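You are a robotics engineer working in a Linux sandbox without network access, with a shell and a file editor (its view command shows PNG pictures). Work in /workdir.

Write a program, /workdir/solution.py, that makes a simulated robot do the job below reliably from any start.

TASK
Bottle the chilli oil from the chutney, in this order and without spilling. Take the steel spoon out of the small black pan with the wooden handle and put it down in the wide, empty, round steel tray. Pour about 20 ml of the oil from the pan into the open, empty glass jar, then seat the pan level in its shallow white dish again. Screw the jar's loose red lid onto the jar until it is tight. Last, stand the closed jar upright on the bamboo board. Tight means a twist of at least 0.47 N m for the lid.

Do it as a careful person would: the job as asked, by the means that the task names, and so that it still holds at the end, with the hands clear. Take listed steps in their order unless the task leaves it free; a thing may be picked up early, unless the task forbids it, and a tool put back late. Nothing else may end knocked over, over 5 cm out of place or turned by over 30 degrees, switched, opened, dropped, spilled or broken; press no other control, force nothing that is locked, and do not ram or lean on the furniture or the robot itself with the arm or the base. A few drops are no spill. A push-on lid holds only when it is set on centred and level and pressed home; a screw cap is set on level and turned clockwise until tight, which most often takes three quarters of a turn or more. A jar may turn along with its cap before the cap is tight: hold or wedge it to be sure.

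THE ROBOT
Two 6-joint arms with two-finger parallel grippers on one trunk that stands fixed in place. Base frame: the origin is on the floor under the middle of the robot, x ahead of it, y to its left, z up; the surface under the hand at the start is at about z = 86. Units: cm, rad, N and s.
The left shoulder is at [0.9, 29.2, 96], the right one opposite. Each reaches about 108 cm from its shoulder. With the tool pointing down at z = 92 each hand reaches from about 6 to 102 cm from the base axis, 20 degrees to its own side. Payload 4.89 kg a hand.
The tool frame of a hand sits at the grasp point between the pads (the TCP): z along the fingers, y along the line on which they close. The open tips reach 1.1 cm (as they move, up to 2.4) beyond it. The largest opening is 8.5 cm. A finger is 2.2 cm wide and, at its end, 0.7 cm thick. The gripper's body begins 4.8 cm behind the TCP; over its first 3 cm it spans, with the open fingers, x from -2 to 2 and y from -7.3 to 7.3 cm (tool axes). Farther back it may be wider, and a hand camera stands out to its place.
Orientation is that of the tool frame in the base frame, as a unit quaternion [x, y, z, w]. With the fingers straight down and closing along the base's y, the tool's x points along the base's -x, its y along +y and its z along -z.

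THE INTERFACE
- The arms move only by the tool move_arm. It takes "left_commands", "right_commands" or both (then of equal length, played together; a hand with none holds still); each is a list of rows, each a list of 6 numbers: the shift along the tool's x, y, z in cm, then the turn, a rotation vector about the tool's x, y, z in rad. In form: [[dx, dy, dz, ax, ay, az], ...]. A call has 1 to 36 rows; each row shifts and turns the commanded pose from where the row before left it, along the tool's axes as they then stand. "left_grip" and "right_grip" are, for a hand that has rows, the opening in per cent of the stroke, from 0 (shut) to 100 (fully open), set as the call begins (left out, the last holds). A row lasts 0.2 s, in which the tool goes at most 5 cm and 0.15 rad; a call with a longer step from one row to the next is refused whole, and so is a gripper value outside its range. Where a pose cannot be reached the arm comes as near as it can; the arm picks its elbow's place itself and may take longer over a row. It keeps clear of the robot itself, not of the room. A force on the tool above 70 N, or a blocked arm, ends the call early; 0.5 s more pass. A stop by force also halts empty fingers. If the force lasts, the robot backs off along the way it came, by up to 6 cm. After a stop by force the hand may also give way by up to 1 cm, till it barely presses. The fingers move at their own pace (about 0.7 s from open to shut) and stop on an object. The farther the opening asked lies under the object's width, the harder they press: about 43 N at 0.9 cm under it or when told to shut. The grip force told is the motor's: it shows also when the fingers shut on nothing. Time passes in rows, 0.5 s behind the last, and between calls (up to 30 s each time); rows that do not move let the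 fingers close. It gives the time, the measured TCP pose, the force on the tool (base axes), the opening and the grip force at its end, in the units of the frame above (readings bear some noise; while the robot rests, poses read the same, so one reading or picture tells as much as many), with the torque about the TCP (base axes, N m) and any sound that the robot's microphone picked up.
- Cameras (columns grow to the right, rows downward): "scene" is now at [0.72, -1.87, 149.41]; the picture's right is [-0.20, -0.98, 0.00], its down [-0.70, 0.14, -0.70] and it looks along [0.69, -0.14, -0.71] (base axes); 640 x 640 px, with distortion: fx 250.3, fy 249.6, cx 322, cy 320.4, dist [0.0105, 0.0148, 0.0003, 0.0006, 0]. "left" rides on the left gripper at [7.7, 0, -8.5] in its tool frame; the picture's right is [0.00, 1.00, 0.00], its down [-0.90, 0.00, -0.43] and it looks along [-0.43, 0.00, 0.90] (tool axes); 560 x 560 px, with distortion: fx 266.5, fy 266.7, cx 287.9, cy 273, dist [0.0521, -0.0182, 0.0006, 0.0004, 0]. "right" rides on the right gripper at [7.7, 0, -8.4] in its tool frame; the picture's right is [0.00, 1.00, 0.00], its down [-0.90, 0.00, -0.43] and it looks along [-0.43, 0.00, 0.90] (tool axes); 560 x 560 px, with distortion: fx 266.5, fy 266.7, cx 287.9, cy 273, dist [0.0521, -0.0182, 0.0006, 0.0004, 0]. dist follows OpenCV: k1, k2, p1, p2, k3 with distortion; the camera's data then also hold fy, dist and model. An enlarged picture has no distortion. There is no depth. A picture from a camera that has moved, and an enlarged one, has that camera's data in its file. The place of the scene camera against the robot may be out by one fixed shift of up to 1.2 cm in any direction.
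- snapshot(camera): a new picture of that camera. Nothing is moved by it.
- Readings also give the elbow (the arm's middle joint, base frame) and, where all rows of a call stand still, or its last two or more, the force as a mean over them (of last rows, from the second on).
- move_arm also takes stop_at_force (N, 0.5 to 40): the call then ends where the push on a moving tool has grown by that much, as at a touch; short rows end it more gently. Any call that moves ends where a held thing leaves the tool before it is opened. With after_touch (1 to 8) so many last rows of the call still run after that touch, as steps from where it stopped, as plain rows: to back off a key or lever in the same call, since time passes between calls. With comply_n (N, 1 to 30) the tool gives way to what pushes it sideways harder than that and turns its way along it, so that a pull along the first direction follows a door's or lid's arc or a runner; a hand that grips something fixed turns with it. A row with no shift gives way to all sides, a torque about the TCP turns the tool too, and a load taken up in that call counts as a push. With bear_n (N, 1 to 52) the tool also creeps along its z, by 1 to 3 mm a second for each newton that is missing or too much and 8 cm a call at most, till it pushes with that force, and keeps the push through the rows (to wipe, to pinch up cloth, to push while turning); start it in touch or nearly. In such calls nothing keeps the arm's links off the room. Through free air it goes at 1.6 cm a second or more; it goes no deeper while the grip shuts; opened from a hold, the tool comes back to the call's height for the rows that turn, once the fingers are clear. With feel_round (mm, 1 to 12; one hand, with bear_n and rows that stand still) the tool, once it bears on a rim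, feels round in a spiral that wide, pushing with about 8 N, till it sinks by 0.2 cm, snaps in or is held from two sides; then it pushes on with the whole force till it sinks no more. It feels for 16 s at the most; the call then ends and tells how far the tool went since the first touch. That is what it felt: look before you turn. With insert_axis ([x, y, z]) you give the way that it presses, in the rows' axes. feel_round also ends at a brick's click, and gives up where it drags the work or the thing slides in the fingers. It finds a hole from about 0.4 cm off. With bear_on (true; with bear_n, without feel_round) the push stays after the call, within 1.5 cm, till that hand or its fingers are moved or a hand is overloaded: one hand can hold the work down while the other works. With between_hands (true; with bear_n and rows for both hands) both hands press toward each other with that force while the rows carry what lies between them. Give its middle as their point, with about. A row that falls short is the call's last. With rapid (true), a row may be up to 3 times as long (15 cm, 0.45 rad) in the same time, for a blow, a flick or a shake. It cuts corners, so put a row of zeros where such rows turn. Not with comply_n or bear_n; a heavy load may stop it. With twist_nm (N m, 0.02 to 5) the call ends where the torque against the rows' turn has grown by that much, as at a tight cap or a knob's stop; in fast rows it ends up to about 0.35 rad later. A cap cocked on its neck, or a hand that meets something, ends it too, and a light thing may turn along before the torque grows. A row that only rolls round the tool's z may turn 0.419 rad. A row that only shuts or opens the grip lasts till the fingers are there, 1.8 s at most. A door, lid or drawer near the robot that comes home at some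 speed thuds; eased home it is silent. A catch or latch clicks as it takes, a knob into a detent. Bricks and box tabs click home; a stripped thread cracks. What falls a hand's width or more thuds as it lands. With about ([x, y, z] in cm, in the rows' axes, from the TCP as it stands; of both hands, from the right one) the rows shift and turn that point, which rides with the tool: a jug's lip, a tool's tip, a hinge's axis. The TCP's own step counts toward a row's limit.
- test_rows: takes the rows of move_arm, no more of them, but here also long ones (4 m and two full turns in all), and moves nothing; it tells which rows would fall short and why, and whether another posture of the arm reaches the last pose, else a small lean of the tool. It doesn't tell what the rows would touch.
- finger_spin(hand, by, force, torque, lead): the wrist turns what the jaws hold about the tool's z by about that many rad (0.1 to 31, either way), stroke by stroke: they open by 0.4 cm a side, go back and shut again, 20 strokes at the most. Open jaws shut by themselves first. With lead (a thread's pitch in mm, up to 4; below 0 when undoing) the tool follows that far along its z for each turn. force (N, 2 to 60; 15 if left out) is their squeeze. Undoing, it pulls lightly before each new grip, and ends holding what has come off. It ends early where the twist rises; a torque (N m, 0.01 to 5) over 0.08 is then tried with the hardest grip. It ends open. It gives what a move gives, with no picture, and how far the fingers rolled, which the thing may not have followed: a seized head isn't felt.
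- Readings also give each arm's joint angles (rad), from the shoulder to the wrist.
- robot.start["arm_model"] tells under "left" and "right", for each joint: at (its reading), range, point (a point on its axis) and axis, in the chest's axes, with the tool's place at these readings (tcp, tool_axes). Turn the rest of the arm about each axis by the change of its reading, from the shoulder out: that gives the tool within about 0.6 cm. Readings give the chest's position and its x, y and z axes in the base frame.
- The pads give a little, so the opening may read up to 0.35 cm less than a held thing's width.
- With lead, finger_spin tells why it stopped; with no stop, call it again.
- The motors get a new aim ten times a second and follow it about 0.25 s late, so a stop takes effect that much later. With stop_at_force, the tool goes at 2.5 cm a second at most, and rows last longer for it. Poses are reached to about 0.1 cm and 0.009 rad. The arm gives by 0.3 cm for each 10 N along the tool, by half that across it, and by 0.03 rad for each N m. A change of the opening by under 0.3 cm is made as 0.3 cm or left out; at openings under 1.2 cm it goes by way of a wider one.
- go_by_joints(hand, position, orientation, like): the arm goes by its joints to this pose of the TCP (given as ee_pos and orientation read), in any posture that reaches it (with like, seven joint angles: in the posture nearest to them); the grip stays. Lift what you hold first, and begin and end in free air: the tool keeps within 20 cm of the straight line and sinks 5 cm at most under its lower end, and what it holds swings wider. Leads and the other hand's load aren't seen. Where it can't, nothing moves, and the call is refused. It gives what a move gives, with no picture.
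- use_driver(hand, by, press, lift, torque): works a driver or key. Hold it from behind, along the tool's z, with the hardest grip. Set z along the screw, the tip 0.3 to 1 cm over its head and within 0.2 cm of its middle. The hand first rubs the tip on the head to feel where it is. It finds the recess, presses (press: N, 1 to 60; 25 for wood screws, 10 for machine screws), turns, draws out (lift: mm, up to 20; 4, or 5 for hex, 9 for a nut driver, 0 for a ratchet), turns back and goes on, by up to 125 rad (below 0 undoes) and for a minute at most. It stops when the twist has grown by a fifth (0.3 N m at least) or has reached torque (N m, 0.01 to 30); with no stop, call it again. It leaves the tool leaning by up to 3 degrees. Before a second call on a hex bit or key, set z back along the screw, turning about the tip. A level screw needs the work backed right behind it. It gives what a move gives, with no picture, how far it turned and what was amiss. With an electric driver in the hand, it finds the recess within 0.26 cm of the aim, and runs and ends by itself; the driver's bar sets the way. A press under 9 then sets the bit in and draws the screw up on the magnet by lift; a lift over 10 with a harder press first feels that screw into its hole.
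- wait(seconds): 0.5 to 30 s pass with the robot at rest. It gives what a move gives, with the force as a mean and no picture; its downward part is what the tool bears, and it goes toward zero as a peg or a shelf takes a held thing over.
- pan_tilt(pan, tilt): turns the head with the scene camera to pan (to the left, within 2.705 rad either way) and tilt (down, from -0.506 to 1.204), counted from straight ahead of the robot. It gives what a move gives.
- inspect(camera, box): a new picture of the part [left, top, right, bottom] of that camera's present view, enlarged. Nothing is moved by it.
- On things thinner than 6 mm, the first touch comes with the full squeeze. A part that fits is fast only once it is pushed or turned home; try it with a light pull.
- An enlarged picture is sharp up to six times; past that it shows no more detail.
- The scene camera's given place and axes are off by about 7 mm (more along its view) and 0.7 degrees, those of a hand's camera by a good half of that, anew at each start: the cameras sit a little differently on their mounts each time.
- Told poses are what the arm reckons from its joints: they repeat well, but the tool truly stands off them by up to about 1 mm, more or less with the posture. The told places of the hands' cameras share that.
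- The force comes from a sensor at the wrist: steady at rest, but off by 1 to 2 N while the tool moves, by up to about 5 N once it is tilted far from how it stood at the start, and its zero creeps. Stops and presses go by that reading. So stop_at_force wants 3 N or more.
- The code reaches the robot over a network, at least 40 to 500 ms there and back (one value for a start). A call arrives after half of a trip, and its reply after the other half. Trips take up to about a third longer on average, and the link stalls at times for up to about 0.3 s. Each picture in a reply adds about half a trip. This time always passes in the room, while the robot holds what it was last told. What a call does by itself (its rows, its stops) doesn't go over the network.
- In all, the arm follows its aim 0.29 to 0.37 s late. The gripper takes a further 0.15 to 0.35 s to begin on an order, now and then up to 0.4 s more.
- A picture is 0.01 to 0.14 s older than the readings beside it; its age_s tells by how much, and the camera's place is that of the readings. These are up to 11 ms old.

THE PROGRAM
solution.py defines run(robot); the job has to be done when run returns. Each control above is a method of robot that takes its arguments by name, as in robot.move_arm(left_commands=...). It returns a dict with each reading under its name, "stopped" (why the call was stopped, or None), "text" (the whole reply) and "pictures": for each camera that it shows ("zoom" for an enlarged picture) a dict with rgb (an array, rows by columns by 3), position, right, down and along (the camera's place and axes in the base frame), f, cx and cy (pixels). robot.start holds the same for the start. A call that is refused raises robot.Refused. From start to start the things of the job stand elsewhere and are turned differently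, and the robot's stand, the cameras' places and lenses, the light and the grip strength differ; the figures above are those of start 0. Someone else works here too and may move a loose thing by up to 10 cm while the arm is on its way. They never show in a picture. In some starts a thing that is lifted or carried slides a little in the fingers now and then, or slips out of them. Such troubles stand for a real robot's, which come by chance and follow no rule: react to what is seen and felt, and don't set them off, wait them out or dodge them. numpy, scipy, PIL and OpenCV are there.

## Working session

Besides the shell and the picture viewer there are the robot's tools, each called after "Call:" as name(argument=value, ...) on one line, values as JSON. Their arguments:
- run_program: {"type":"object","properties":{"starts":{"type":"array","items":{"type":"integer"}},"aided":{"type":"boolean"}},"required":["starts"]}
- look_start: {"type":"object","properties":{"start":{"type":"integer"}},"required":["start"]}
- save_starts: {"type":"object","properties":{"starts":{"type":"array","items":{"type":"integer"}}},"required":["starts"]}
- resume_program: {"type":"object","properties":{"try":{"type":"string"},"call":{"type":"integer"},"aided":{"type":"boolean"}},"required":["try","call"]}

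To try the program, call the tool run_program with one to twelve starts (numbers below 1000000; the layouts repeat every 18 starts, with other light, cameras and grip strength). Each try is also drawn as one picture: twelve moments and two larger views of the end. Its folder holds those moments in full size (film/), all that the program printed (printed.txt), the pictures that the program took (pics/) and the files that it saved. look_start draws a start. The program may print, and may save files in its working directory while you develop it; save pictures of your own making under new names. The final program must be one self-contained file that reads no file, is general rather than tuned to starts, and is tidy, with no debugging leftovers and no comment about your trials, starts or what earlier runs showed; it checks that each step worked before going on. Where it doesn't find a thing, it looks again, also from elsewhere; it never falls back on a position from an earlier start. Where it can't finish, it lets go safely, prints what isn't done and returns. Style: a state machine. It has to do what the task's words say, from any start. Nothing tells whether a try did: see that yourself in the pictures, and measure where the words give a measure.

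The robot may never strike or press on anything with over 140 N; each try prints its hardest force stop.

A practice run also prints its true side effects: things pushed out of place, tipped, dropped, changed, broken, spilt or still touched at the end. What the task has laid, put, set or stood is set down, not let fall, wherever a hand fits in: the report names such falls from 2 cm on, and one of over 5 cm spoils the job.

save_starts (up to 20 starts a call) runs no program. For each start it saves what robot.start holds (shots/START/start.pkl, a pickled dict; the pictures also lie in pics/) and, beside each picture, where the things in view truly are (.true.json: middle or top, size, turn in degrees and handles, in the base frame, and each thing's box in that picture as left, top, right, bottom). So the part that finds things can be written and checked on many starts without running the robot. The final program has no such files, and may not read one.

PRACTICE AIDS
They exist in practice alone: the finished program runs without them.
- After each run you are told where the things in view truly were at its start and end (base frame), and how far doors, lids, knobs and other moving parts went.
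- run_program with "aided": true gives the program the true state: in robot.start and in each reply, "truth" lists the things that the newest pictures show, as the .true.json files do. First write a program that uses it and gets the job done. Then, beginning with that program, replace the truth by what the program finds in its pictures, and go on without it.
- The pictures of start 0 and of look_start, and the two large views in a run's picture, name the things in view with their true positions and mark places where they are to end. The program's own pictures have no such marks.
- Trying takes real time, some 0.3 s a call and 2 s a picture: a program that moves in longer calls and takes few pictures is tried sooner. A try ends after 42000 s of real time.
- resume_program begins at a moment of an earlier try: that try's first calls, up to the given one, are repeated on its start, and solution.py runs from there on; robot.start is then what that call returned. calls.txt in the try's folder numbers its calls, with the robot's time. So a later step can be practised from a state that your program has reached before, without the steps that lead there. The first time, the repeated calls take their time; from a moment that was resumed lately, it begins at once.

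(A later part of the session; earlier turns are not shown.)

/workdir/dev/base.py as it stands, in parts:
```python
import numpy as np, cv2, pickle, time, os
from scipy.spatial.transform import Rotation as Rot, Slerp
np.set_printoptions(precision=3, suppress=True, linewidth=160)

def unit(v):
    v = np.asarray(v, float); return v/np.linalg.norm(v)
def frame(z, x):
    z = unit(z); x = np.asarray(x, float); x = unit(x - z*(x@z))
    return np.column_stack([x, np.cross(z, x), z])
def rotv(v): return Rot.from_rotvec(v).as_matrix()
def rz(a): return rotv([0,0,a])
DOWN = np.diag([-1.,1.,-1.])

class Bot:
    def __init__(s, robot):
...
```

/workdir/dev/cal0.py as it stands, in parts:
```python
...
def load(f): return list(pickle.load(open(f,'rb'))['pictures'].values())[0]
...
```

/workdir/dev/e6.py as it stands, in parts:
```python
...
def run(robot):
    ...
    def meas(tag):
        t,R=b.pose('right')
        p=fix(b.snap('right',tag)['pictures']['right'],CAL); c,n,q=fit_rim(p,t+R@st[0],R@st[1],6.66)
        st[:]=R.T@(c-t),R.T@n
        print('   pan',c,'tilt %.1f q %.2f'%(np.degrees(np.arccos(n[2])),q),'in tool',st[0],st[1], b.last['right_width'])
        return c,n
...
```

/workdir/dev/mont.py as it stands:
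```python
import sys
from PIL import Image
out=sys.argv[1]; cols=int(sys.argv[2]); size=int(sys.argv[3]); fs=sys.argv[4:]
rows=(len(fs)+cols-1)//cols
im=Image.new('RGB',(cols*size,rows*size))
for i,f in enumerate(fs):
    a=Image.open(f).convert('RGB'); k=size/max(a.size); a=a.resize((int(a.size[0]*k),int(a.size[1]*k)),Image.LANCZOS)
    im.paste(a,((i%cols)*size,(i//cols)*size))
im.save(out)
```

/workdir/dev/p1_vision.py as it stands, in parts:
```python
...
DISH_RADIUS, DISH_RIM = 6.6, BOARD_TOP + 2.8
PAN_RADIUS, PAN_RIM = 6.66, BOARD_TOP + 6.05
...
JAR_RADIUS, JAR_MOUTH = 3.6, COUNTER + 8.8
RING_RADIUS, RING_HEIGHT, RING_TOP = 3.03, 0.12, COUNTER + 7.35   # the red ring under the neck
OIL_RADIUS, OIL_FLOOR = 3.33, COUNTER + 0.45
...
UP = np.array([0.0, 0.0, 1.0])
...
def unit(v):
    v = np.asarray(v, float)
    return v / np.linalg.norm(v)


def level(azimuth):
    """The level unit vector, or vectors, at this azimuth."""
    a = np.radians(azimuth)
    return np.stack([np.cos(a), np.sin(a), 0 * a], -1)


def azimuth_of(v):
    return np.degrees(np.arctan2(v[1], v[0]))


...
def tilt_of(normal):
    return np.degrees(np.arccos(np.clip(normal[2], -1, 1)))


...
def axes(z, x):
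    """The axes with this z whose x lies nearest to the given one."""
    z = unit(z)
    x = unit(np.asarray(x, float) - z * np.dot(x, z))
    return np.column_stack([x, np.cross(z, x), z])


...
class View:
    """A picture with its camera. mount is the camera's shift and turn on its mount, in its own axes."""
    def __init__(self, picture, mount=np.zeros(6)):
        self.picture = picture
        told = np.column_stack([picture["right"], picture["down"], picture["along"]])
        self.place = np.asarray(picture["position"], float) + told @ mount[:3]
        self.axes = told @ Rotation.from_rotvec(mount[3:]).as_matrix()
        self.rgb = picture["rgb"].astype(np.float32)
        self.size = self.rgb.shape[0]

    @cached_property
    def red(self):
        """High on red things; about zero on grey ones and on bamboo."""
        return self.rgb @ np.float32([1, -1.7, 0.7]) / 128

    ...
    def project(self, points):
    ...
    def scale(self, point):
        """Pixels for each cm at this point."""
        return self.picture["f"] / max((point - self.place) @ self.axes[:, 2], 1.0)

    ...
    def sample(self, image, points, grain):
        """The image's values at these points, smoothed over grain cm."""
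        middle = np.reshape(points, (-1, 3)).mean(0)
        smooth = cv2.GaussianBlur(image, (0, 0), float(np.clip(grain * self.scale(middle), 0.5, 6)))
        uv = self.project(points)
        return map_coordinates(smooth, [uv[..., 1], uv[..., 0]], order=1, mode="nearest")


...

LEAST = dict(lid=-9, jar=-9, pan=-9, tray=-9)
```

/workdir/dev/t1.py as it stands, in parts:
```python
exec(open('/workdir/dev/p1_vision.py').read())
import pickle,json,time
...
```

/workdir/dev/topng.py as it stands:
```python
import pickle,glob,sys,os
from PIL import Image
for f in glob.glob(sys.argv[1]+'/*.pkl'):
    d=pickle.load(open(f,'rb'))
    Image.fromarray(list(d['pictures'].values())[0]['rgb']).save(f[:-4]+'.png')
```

View /tmp/m.png

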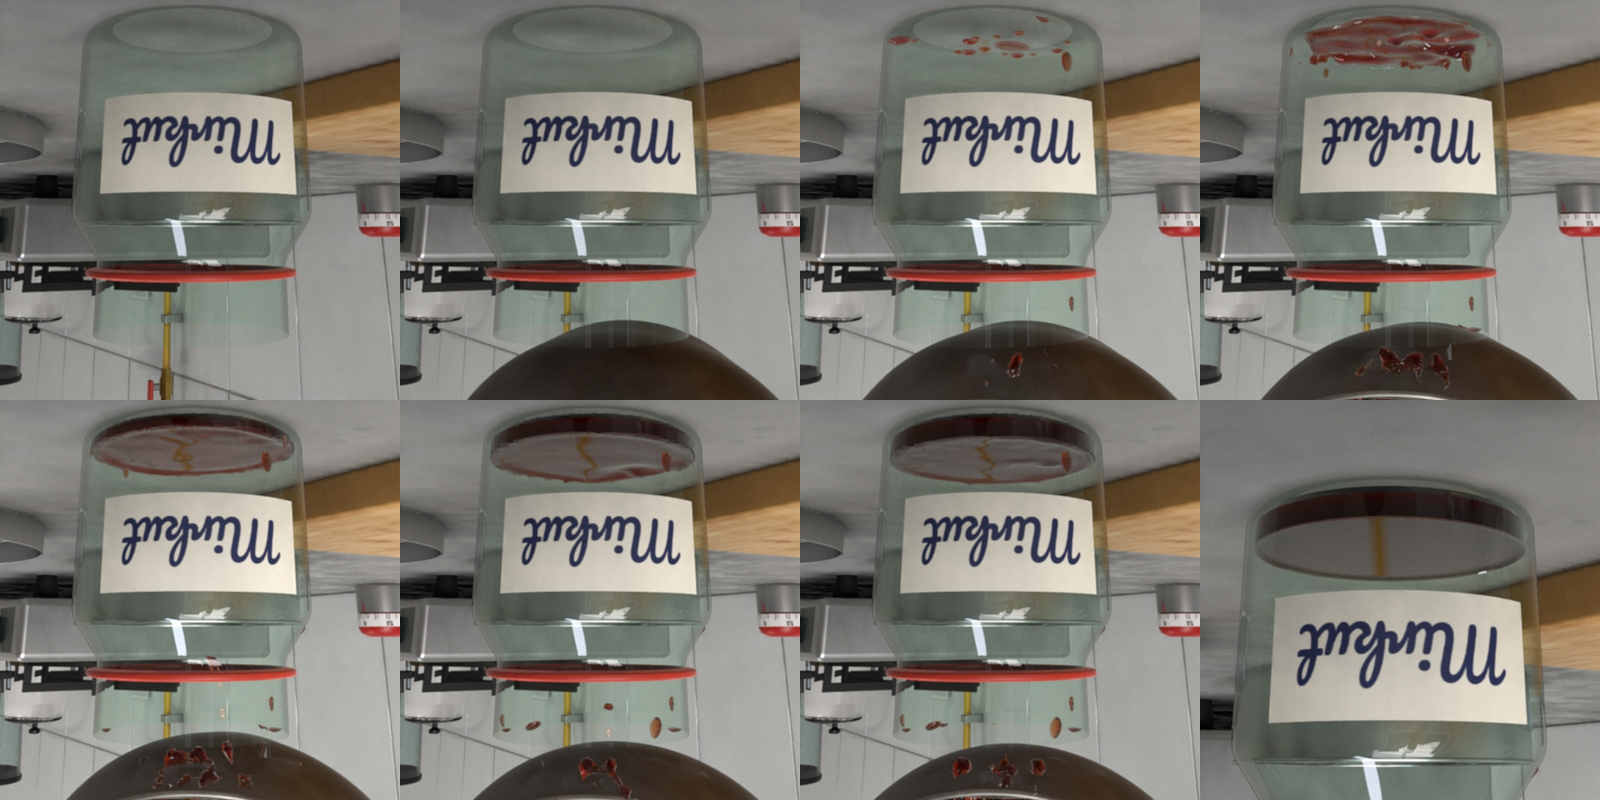

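```bash
cd /workdir/runs; ls 002_start0 008_start0 003_start0 004_start0| tr '\n' ' '; python3 - <<'EOF'
import pickle,numpy as np
d=pickle.load(open('/workdir/shots/0/start.pkl','rb'))
for h in ('left','right'): print(np.degrees(d['arm_model'][h]['range']).round().tolist())
EOF
python3 ../dev/mont.py /tmp/m.png 4 420 002_start0/z4.png 002_start0/z3.png 008_start0/lid0.png 008_start0/lid2.png 008_start0/j0.png 008_start0/j2.png 007_start0/p3.png 004_start0/sp0.png
```

```text
002_start0: calls.txt film film.png pics printed.txt s0.pkl s1.pkl s2.pkl s3.pkl s4.pkl solution.py z0.pkl z1.pkl z2.pkl z3.pkl z4.pkl  003_start0: calls.txt film film.png g0.pkl g0.png g1.pkl g1.png g2.pkl g2.png pics printed.txt s0.pkl s0.png s1.pkl s1.png s2.pkl s2.png s3.pkl s3.png s4.pkl s4.png solution.py z0h.pkl z0h.png z0p.pkl z0p.png z0s.pkl z0s.png z1h.pkl z1h.png z1p.pkl z1p.png z1s.pkl z1s.png z2h.pkl z2h.png z2p.pkl z2p.png z2s.pkl z2s.png z3h.pkl z3h.png z3p.pkl z3p.png z3s.pkl z3s.png z4h.pkl z4h.png z4p.pkl z4p.png z4s.pkl z4s.png  004_start0: calls.txt film film.png l0.pkl l0.png l30.pkl l30.png l35.pkl l35.png l38.pkl l38.png l41.pkl l41.png l44.pkl l44.png l47.pkl l47.png l50.pkl l50.png l53.pkl l53.png l56.pkl l56.png lend.pkl lend.png p0.pkl p0.png p1.pkl p1.png p2.pkl p2.png p3.pkl p3.png p4.pkl p4.png pics printed.txt r30.pkl r30.png r35.pkl r35.png r38.pkl r38.png r41.pkl r41.png r44.pkl r44.png r47.pkl r47.png r50.pkl r50.png r53.pkl r53.png r56.pkl r56.png s0.pkl s0.png sj.pkl sj.png sj2.pkl sj2.png solution.py sp0.pkl sp0.png sp1.pkl sp1.png sp2.pkl sp2.png sp3.pkl sp3.png sp4.pkl sp4.png sp5.pkl sp5.png sp6.pkl sp6.png  008_start0: calls.txt film film.png j0.pkl j0.png j1.pkl j1.png j2.pkl j2.png j3.pkl j3.png j4.pkl j4.png lid0.pkl lid0.png lid1.pkl lid1.png lid2.pkl lid2.png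 pics printed.txt s.pkl s.png sj2.pkl sj2.png solution.py t0.pkl t0.png t1.pkl t1.png t2.pkl t2.png t3.pkl t3.png [[-170.0, 170.0], [-95.0, 112.0], [0.0, 0.0], [2.0, 164.0], [-66.0, 273.0], [-170.0, 170.0], [-175.0, 175.0]]
[[-170.0, 170.0], [-95.0, 112.0], [0.0, 0.0], [2.0, 164.0], [-66.0, 273.0], [-170.0, 170.0], [-175.0, 175.0]]Traceback (most recent call last):
  File "/workdir/runs/../dev/mont.py", line 7, in <module>
    a=Image.open(f).convert('RGB'); k=size/max(a.size); a=a.resize((int(a.size[0]*k),int(a.size[1]*k)),Image.LANCZOS)
      ~~~~~~~~~~^^^
    fp = builtins.open(filename, "rb")
FileNotFoundError: [Errno 2] No such file or directory: '002_start0/z4.png'
```

View /tmp/m.png

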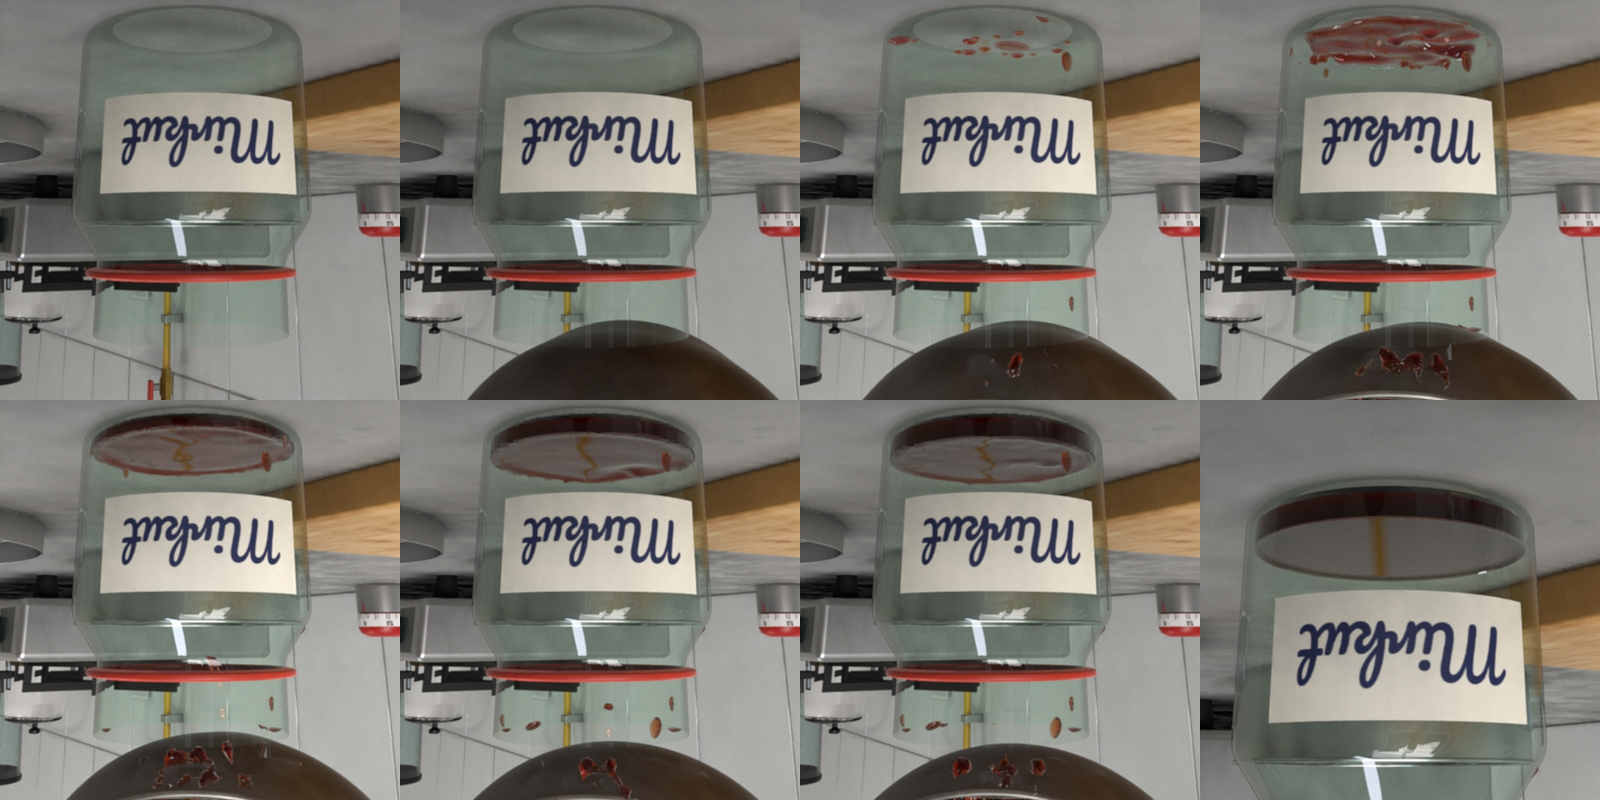

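```bash
cd /workdir/runs; python3 ../dev/topng.py 002_start0; python3 ../dev/mont.py /tmp/m.png 4 420 002_start0/z4.png 002_start0/z3.png 008_start0/lid0.png 008_start0/lid2.png 008_start0/j0.png 008_start0/j2.png 007_start0/p3.png 004_start0/sp0.png
```

```text
(no output)
```

View /tmp/m.png

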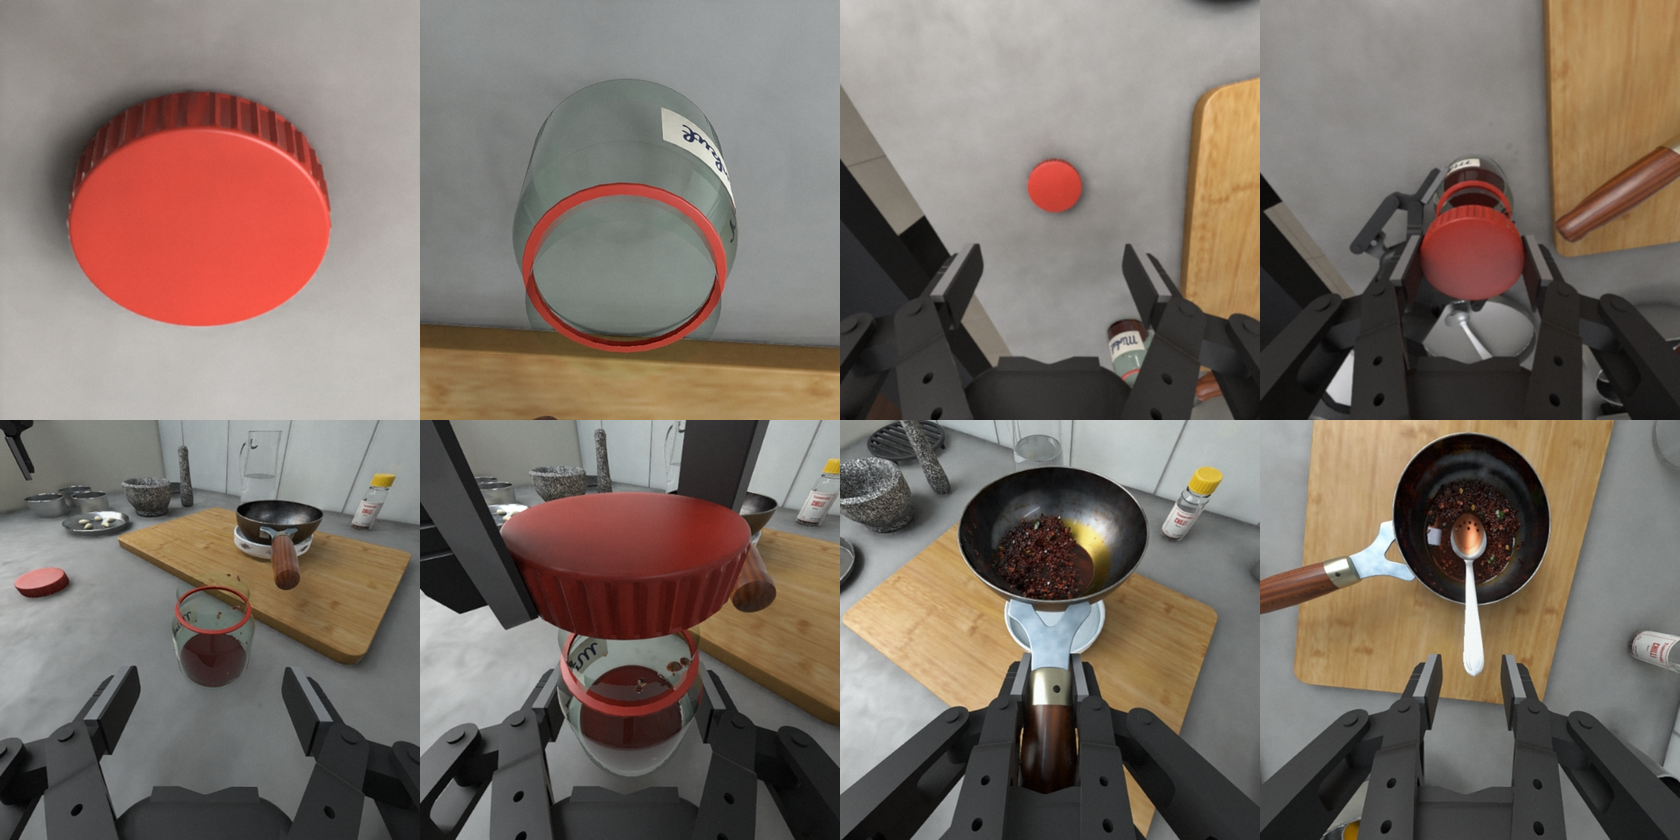

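```bash
cd /workdir/dev; python3 - <<'EOF'
s=open('p1_vision.py').read()
s=s.replace('''        self.rgb = picture["rgb"].astype(np.float32)
        self.size = self.rgb.shape[0]
''','''        self.rgb = picture["rgb"].astype(np.float32)
        self.size = self.rgb.shape[0]
''')
i=s.index('LEAST = dict')
s=s[:i]+'''LEAST = dict(lid=-9, jar=-9, pan=-9, tray=-9, dish=-9)


Outline = namedtuple("Outline", "radius height image outward least")
RING = Outline(3.03, 0.12, "red", -1, 0.06)
LID = Outline(3.02, 1.4, "red", -1, 0.06)
PAN = Outline(PAN_RADIUS, 0.0, "light", 1, 0.08)
DISH = Outline(DISH_RADIUS, 0.0, "white", -1, 0.06)

Fit = namedtuple("Fit", "centre normal share")


def fit_outline(view, outline, centre, normal=UP, freedom=2, spans=(1.0, 0.5, 0.25, 0.15)):
    """Fit a round thing's outline to the edges near it.

    freedom 2 moves the middle of its top sideways, 3 also up and down, and 5 tilts it as well.
    The fit's share is the part of the outline that lies on an edge.
    """
    image = cv2.GaussianBlur(getattr(view, outline.image), (0, 0), 0.8)
    bearings = np.arange(0, 360, 3.0)
    for span in spans:
        frame = axes(normal, [1, 0, 0])
        near_side = level(bearings) @ frame.T @ (view.place - centre) > outline.radius

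        def pixels(change, turned=0.0):
            change = np.r_[change, np.zeros(5 - len(change))]
            points = outline.radius * level(bearings + turned) - np.outer(near_side * outline.height, UP)
            return view.project(centre + change[:3] + points @ axes(normal + frame[:, :2] @ change[3:], [1, 0, 0]).T)

        line = pixels([])
        across = (pixels([], 1.0) - pixels([], -1.0)) @ [[0, -1], [1, 0]]
        across /= np.linalg.norm(across, axis=1, keepdims=True) * np.sign((across * (line - line.mean(0))).sum())
        reach = max(span * view.scale(centre), 2.0)
        probes = line[:, None] + across[:, None] * np.arange(-reach - 0.75, reach + 0.76, 0.25)[:, None]
        values = map_coordinates(image, [probes[..., 1], probes[..., 0]], order=1, mode="nearest")
        steps = outline.outward * (values[:, 6:] - values[:, :-6])
        edge, found = probes[np.arange(len(line)), steps.argmax(1) + 3], steps.max(1) > outline.least
        if found.mean() < 0.2:
            return Fit(centre, normal, 0.0)
        result = least_squares(lambda change: ((pixels(change) - edge) * across).sum(1)[found],
                               np.zeros(freedom), loss="cauchy", f_scale=max(0.5, reach / 6))
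        change = np.r_[result.x, np.zeros(5 - freedom)]
        centre, normal = centre + change[:3], unit(normal + frame[:, :2] @ change[3:])
    return Fit(centre, normal, (np.abs(result.fun) < max(0.8, 0.05 * view.scale(centre))).sum() / len(bearings))
'''
open('p1_vision.py','w').write(s)
EOF
cat > t2.py <<'EOF'
exec(open('/workdir/dev/p1_vision.py').read())
import pickle,time
np.set_printoptions(precision=2,suppress=True,linewidth=170)
CAL=np.r_[0.279,-0.226,0.168,np.radians([0.037,-0.049,-0.477])]
def load(f): return list(pickle.load(open('/workdir/runs/'+f+'.pkl','rb'))['pictures'].values())[0]
a,b=load('002_start0/s3'),load('002_start0/z3'); print(a['along'],b['along'],b['cx'],b['f'],b['rgb'].shape)
for f,o,c,m in [('002_start0/s3',RING,(56.8,-6.7,93.35),CAL),('002_start0/z3',RING,(56.8,-6.7,93.35),CAL),('008_start0/j0',RING,(56.8,-6.7,93.35),CAL),('008_start0/j1',RING,(56.8,-6.7,93.35),CAL),('008_start0/j2',RING,(56.8,-6.7,93.35),CAL),('007_start0/d',RING,(56.8,-6.7,93.35),CAL),('007_start0/r25',RING,(56.8,-6.7,93.35),CAL),('007_start0/r45',RING,(56.8,-6.7,93.35),CAL),('007_start0/r57',RING,(56.8,-6.7,93.35),CAL),('007_start0/lbeg',RING,(56.8,-6.7,93.35),0*CAL),('007_start0/l57',RING,(56.8,-6.7,93.35),0*CAL),
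  ('002_start0/s4',LID,(52,22,87.5),0*CAL),('002_start0/z4',LID,(52,22,87.5),0*CAL),('008_start0/lid0',LID,(52,22,87.5),0*CAL),('008_start0/lid1',LID,(52,22,87.5),0*CAL),('008_start0/lid2',LID,(56.8,-6.7,98.55),0*CAL),('008_start0/j2',LID,(56.8,-6.7,98.55),CAL),('008_start0/j3',LID,(56.8,-6.7,95.5),CAL),('008_start0/j4',LID,(56.8,-6.7,95.2),CAL),('004_start0/sp0',PAN,(82.4,.2,93.85),CAL)]:
    v=View(load(f),m); t=time.time(); out=[]
    for fr in (2,3,5):
        r=fit_outline(v,o,np.array(c),freedom=fr); out.append(f'{r.centre} {r.share:.2f}')
    print(f,*out,'tilt %.1f'%tilt_of(r.normal),round(time.time()-t,2))
import matplotlib; matplotlib.use('Agg'); import matplotlib.pyplot as plt
e=View(load('007_start0/lbeg')); jar=np.array([56.8,-6.7,86.45]); h=np.arange(-0.6,2,0.02)
wall=jar+3.33*level(azimuth_of(e.place-jar)+np.arange(-45,46,3))[:,None]+UP*h[:,None]
fig,ax=plt.subplots(1,2,figsize=(14,5))
for n in 'l42 l45 l48 l51 l54 l57 lend'.split():
    v=View(load('007_start0/'+n))
    g=lambda v:v.sample(v.rgb[...,1].copy(),wall,0.01)
    ax[0].plot(h,np.median(g(v)/g(e),0),label=n); ax[1].plot(h,np.median(v.sample(v.rgb[...,0].copy(),wall,0.01)/g(v),0))
ax[0].legend(); ax[0].grid(); ax[1].grid(); plt.tight_layout(); plt.savefig('/tmp/m.png',dpi=80)
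EOF
python3 t2.py
```

```text
[ 0.51 -0.   -0.86] [ 0.51 -0.   -0.86] 285.2 1005.1 (560, 560, 3)
002_start0/s3 [56.95 -6.62 93.35] 1.00 [56.92 -6.62 93.4 ] 1.00 [56.93 -6.62 93.39] 1.00 tilt 0.1 0.05
002_start0/z3 [56.97 -6.6  93.35] 1.00 [56.99 -6.6  93.31] 1.00 [56.98 -6.6  93.34] 1.00 tilt 0.3 0.07
008_start0/j0 [56.81 -6.66 93.35] 0.97 [56.88 -6.61 93.26] 1.00 [56.87 -6.62 93.27] 1.00 tilt 0.2 0.05
008_start0/j1 [56.88 -6.62 93.35] 0.43 [56.92 -6.59 93.19] 1.00 [56.92 -6.59 93.21] 1.00 tilt 0.5 0.07
008_start0/j2 [56.9  -6.6  93.35] 0.44 [56.93 -6.57 93.21] 0.62 [56.9  -6.59 93.21] 0.62 tilt 2.1 0.06
007_start0/d [56.83 -6.68 93.35] 0.58 [56.84 -6.61 93.24] 0.58 [56.84 -6.61 93.26] 0.58 tilt 0.6 0.05
007_start0/r25 [56.88 -6.77 93.35] 0.68 [56.93 -6.67 93.2 ] 0.69 [56.91 -6.7  93.26] 0.69 tilt 0.9 0.06
007_start0/r45 [56.89 -6.73 93.35] 0.74 [56.96 -6.67 93.23] 0.74 [56.94 -6.68 93.26] 0.74 tilt 0.9 0.06
007_start0/r57 [56.91 -6.71 93.35] 0.82 [56.96 -6.68 93.28] 0.82 [56.93 -6.69 93.31] 0.82 tilt 0.5 0.05
007_start0/lbeg [54.96 -4.85 93.35] 0.51 [51.88  1.41 93.04] 0.24 [57.9  -8.71 93.54] 0.71 tilt 1.4 0.13
007_start0/l57 [55.74 -5.38 93.35] 0.38 [52.1   1.54 93.05] 0.30 [57.11 -7.63 93.47] 0.74 tilt 1.2 0.12
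002_start0/s4 [52.06 21.7  87.5 ] 0.85 [54.16 21.63 85.48] 0.56 [53.36 21.68 86.68] 0.82 tilt 10.1 0.1
002_start0/z4 [52.09 21.74 87.5 ] 1.00 [52.16 21.74 87.42] 0.99 [52.14 21.73 87.45] 1.00 tilt 0.4 0.08
008_start0/lid0 [51.79 21.87 87.5 ] 0.85 [51.75 21.78 87.27] 0.95 [51.79 21.93 87.28] 0.96 tilt 7.0 0.08
008_start0/lid1 [51.79 21.8  87.5 ] 0.43 [51.78 21.71 87.33] 1.00 [51.77 21.71 87.32] 1.00 tilt 0.5 0.07
008_start0/lid2 [56.42 -6.95 98.55] 0.91 [56.42 -6.92 98.59] 0.90 [56.42 -6.93 98.54] 0.90 tilt 1.1 0.07
008_start0/j2 [56.87 -6.66 98.55] 0.82 [56.88 -6.66 98.54] 0.84 [56.87 -6.62 98.52] 0.89 tilt 0.7 0.09
008_start0/j3 [56.61 -6.78 95.5 ] 0.48 [56.75 -6.69 95.41] 0.52 [56.64 -6.75 95.3 ] 0.68 tilt 4.3 0.14
008_start0/j4 [56.77 -6.88 95.2 ] 0.57 [56.81 -6.69 95.06] 0.64 [56.77 -6.72 94.95] 0.88 tilt 3.5 0.09
004_start0/sp0 [82.52  0.04 93.85] 0.34 [82.59 -0.08 94.09] 0.97 [82.58 -0.08 94.09] 0.97 tilt 0.1 0.09Traceback (most recent call last):
  File "/workdir/dev/t2.py", line 13, in <module>
    import matplotlib; matplotlib.use('Agg'); import matplotlib.pyplot as plt
    ^^^^^^^^^^^^^^^^^
ModuleNotFoundError: No module named 'matplotlib'
```

```bash
cd /workdir/dev; python3 - <<'EOF'
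s=open('p1_vision.py').read()
s=s.replace("return self.rgb @ np.float32([1, -1.7, 0.7]) / 128","return self.rgb @ np.float32([2.2, -3.75, 1.55]) / (self.rgb[..., 0] + 100)")
s=s.replace("COUNTER + 7.35","COUNTER + 7.27")
open('p1_vision.py','w').write(s)
s=open('t2.py').read()
s=s[:s.index('import matplotlib')]+'''
from plot import plot
e=View(load('007_start0/lbeg')); jar=np.array([56.8,-6.7,86.45]); h=np.arange(-0.6,2,0.02)
wall=jar+3.33*level(azimuth_of(e.place-jar)+np.arange(-45,46,3))[:,None]+UP*h[:,None]
A=[];B=[]
for n in 'l42 l45 l48 l51 l54 l57 lend'.split():
    v=View(load('007_start0/'+n))
    g=lambda v:v.sample(v.rgb[...,1].copy(),wall,0.01)
    A.append(np.median(g(v)/g(e),0)); B.append(np.median(v.sample(v.rgb[...,0].copy(),wall,0.01)/g(v),0))
cv2.imwrite('/tmp/m.png',np.hstack([plot(h,A),plot(h,B)]))
'''
s=s.replace('93.35','93.27')
open('t2.py','w').write(s)
open('plot.py','w').write('''import numpy as np, cv2
COL=[(0,0,0),(0,0,220),(0,150,0),(220,0,0),(0,150,220),(200,0,200),(180,180,0),(120,120,120)]
def plot(x,ys,w=600,h=380,lim=None,title=''):
    im=np.full((h,w,3),255,np.uint8); xs=x if isinstance(x,list) else [x]*len(ys)
    x0,x1=min(np.min(a) for a in xs),max(np.max(a) for a in xs); y0,y1=lim or (min(np.min(a) for a in ys),max(np.max(a) for a in ys))
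    X=lambda v:40+(np.array(v)-x0)/(x1-x0)*(w-50); Y=lambda v:h-25-(np.array(v)-y0)/(y1-y0)*(h-35)
    def ticks(a,b):
        s=10**np.floor(np.log10((b-a)/4)); s*=[k for k in (1,2,5,10) if (b-a)/(s*k)<14][0]; return np.arange(np.ceil(a/s)*s,b+1e-9,s)
    for t in ticks(x0,x1): cv2.line(im,(int(X(t)),0),(int(X(t)),h-25),(225,)*3); cv2.putText(im,f'{round(t,3):g}',(int(X(t))-10,h-8),0,.4,(0,0,0))
    for t in ticks(y0,y1): cv2.line(im,(40,int(Y(t))),(w,int(Y(t))),(225,)*3); cv2.putText(im,f'{round(t,3):g}',(2,int(Y(t))+4),0,.4,(0,0,0))
    for i,(a,y) in enumerate(zip(xs,ys)): cv2.polylines(im,[np.c_[X(a),Y(y)].round().astype(np.int32)],False,COL[i%8],1,cv2.LINE_AA)
    cv2.putText(im,title,(50,18),0,.5,(0,0,0))
    return im
''')
EOF
python3 t2.py
```

```text
[ 0.51 -0.   -0.86] [ 0.51 -0.   -0.86] 285.2 1005.1 (560, 560, 3)
002_start0/s3 [56.99 -6.63 93.27] 1.00 [56.87 -6.62 93.47] 1.00 [56.89 -6.62 93.43] 1.00 tilt 0.4 0.06
002_start0/z3 [57.02 -6.6  93.27] 1.00 [56.97 -6.6  93.35] 1.00 [56.96 -6.6  93.36] 1.00 tilt 0.2 0.07
008_start0/j0 [56.84 -6.64 93.27] 1.00 [56.84 -6.64 93.28] 1.00 [56.83 -6.65 93.29] 1.00 tilt 0.1 0.06
008_start0/j1 [56.89 -6.62 93.27] 1.00 [56.91 -6.61 93.21] 1.00 [56.9  -6.61 93.22] 1.00 tilt 0.3 0.06
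008_start0/j2 [56.9  -6.59 93.27] 0.62 [56.92 -6.58 93.22] 0.62 [56.89 -6.59 93.23] 0.62 tilt 1.7 0.07
007_start0/d [56.8  -6.63 93.27] 0.60 [56.8  -6.69 93.34] 0.59 [56.79 -6.74 93.44] 0.61 tilt 1.3 0.07
007_start0/r25 [56.88 -6.71 93.27] 0.70 [56.89 -6.68 93.22] 0.70 [56.89 -6.69 93.25] 0.70 tilt 1.0 0.08
007_start0/r45 [56.92 -6.69 93.27] 0.74 [56.92 -6.68 93.25] 0.73 [56.91 -6.7  93.29] 0.74 tilt 1.1 0.07
007_start0/r57 [56.93 -6.68 93.27] 0.78 [56.91 -6.69 93.3 ] 0.79 [56.93 -6.68 93.28] 0.81 tilt 0.5 0.08
007_start0/lbeg [53.67 -3.13 93.27] 0.37 [49.08  7.24 92.75] 0.00 [55.42 -5.24 93.23] 0.73 tilt 3.6 0.14
007_start0/l57 [53.64 -3.07 93.27] 0.32 [49.08  6.8  92.77] 0.00 [55.44 -5.41 93.24] 0.71 tilt 3.6 0.13
002_start0/s4 [52.08 21.7  87.5 ] 0.97 [52.22 21.7  87.31] 0.97 [52.15 21.7  87.43] 0.98 tilt 1.6 0.08
002_start0/z4 [52.09 21.73 87.5 ] 1.00 [52.15 21.73 87.43] 0.99 [52.12 21.73 87.47] 1.00 tilt 0.5 0.1
008_start0/lid0 [51.79 21.86 87.5 ] 0.99 [51.79 21.86 87.52] 1.00 [51.76 21.83 87.59] 0.99 tilt 3.7 0.09
008_start0/lid1 [51.79 21.81 87.5 ] 0.58 [51.79 21.74 87.37] 0.97 [51.78 21.74 87.39] 0.97 tilt 0.7 0.08
008_start0/lid2 [56.44 -6.92 98.55] 0.66 [56.44 -6.85 98.67] 0.89 [56.46 -6.88 98.57] 0.91 tilt 2.2 0.09
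008_start0/j2 [56.88 -6.66 98.55] 0.82 [56.89 -6.66 98.54] 0.82 [56.87 -6.62 98.52] 0.89 tilt 0.9 0.11
008_start0/j3 [56.63 -6.81 95.5 ] 0.54 [56.7  -6.77 95.45] 0.52 [56.7  -6.79 95.28] 0.78 tilt 4.4 0.15
008_start0/j4 [56.77 -6.87 95.2 ] 0.59 [56.78 -6.72 95.08] 0.68 [56.77 -6.72 94.96] 0.88 tilt 3.4 0.11
004_start0/sp0 [82.52  0.04 93.85] 0.34 [82.59 -0.08 94.09] 0.97 [82.58 -0.08 94.09] 0.97 tilt 0.1 0.09
```

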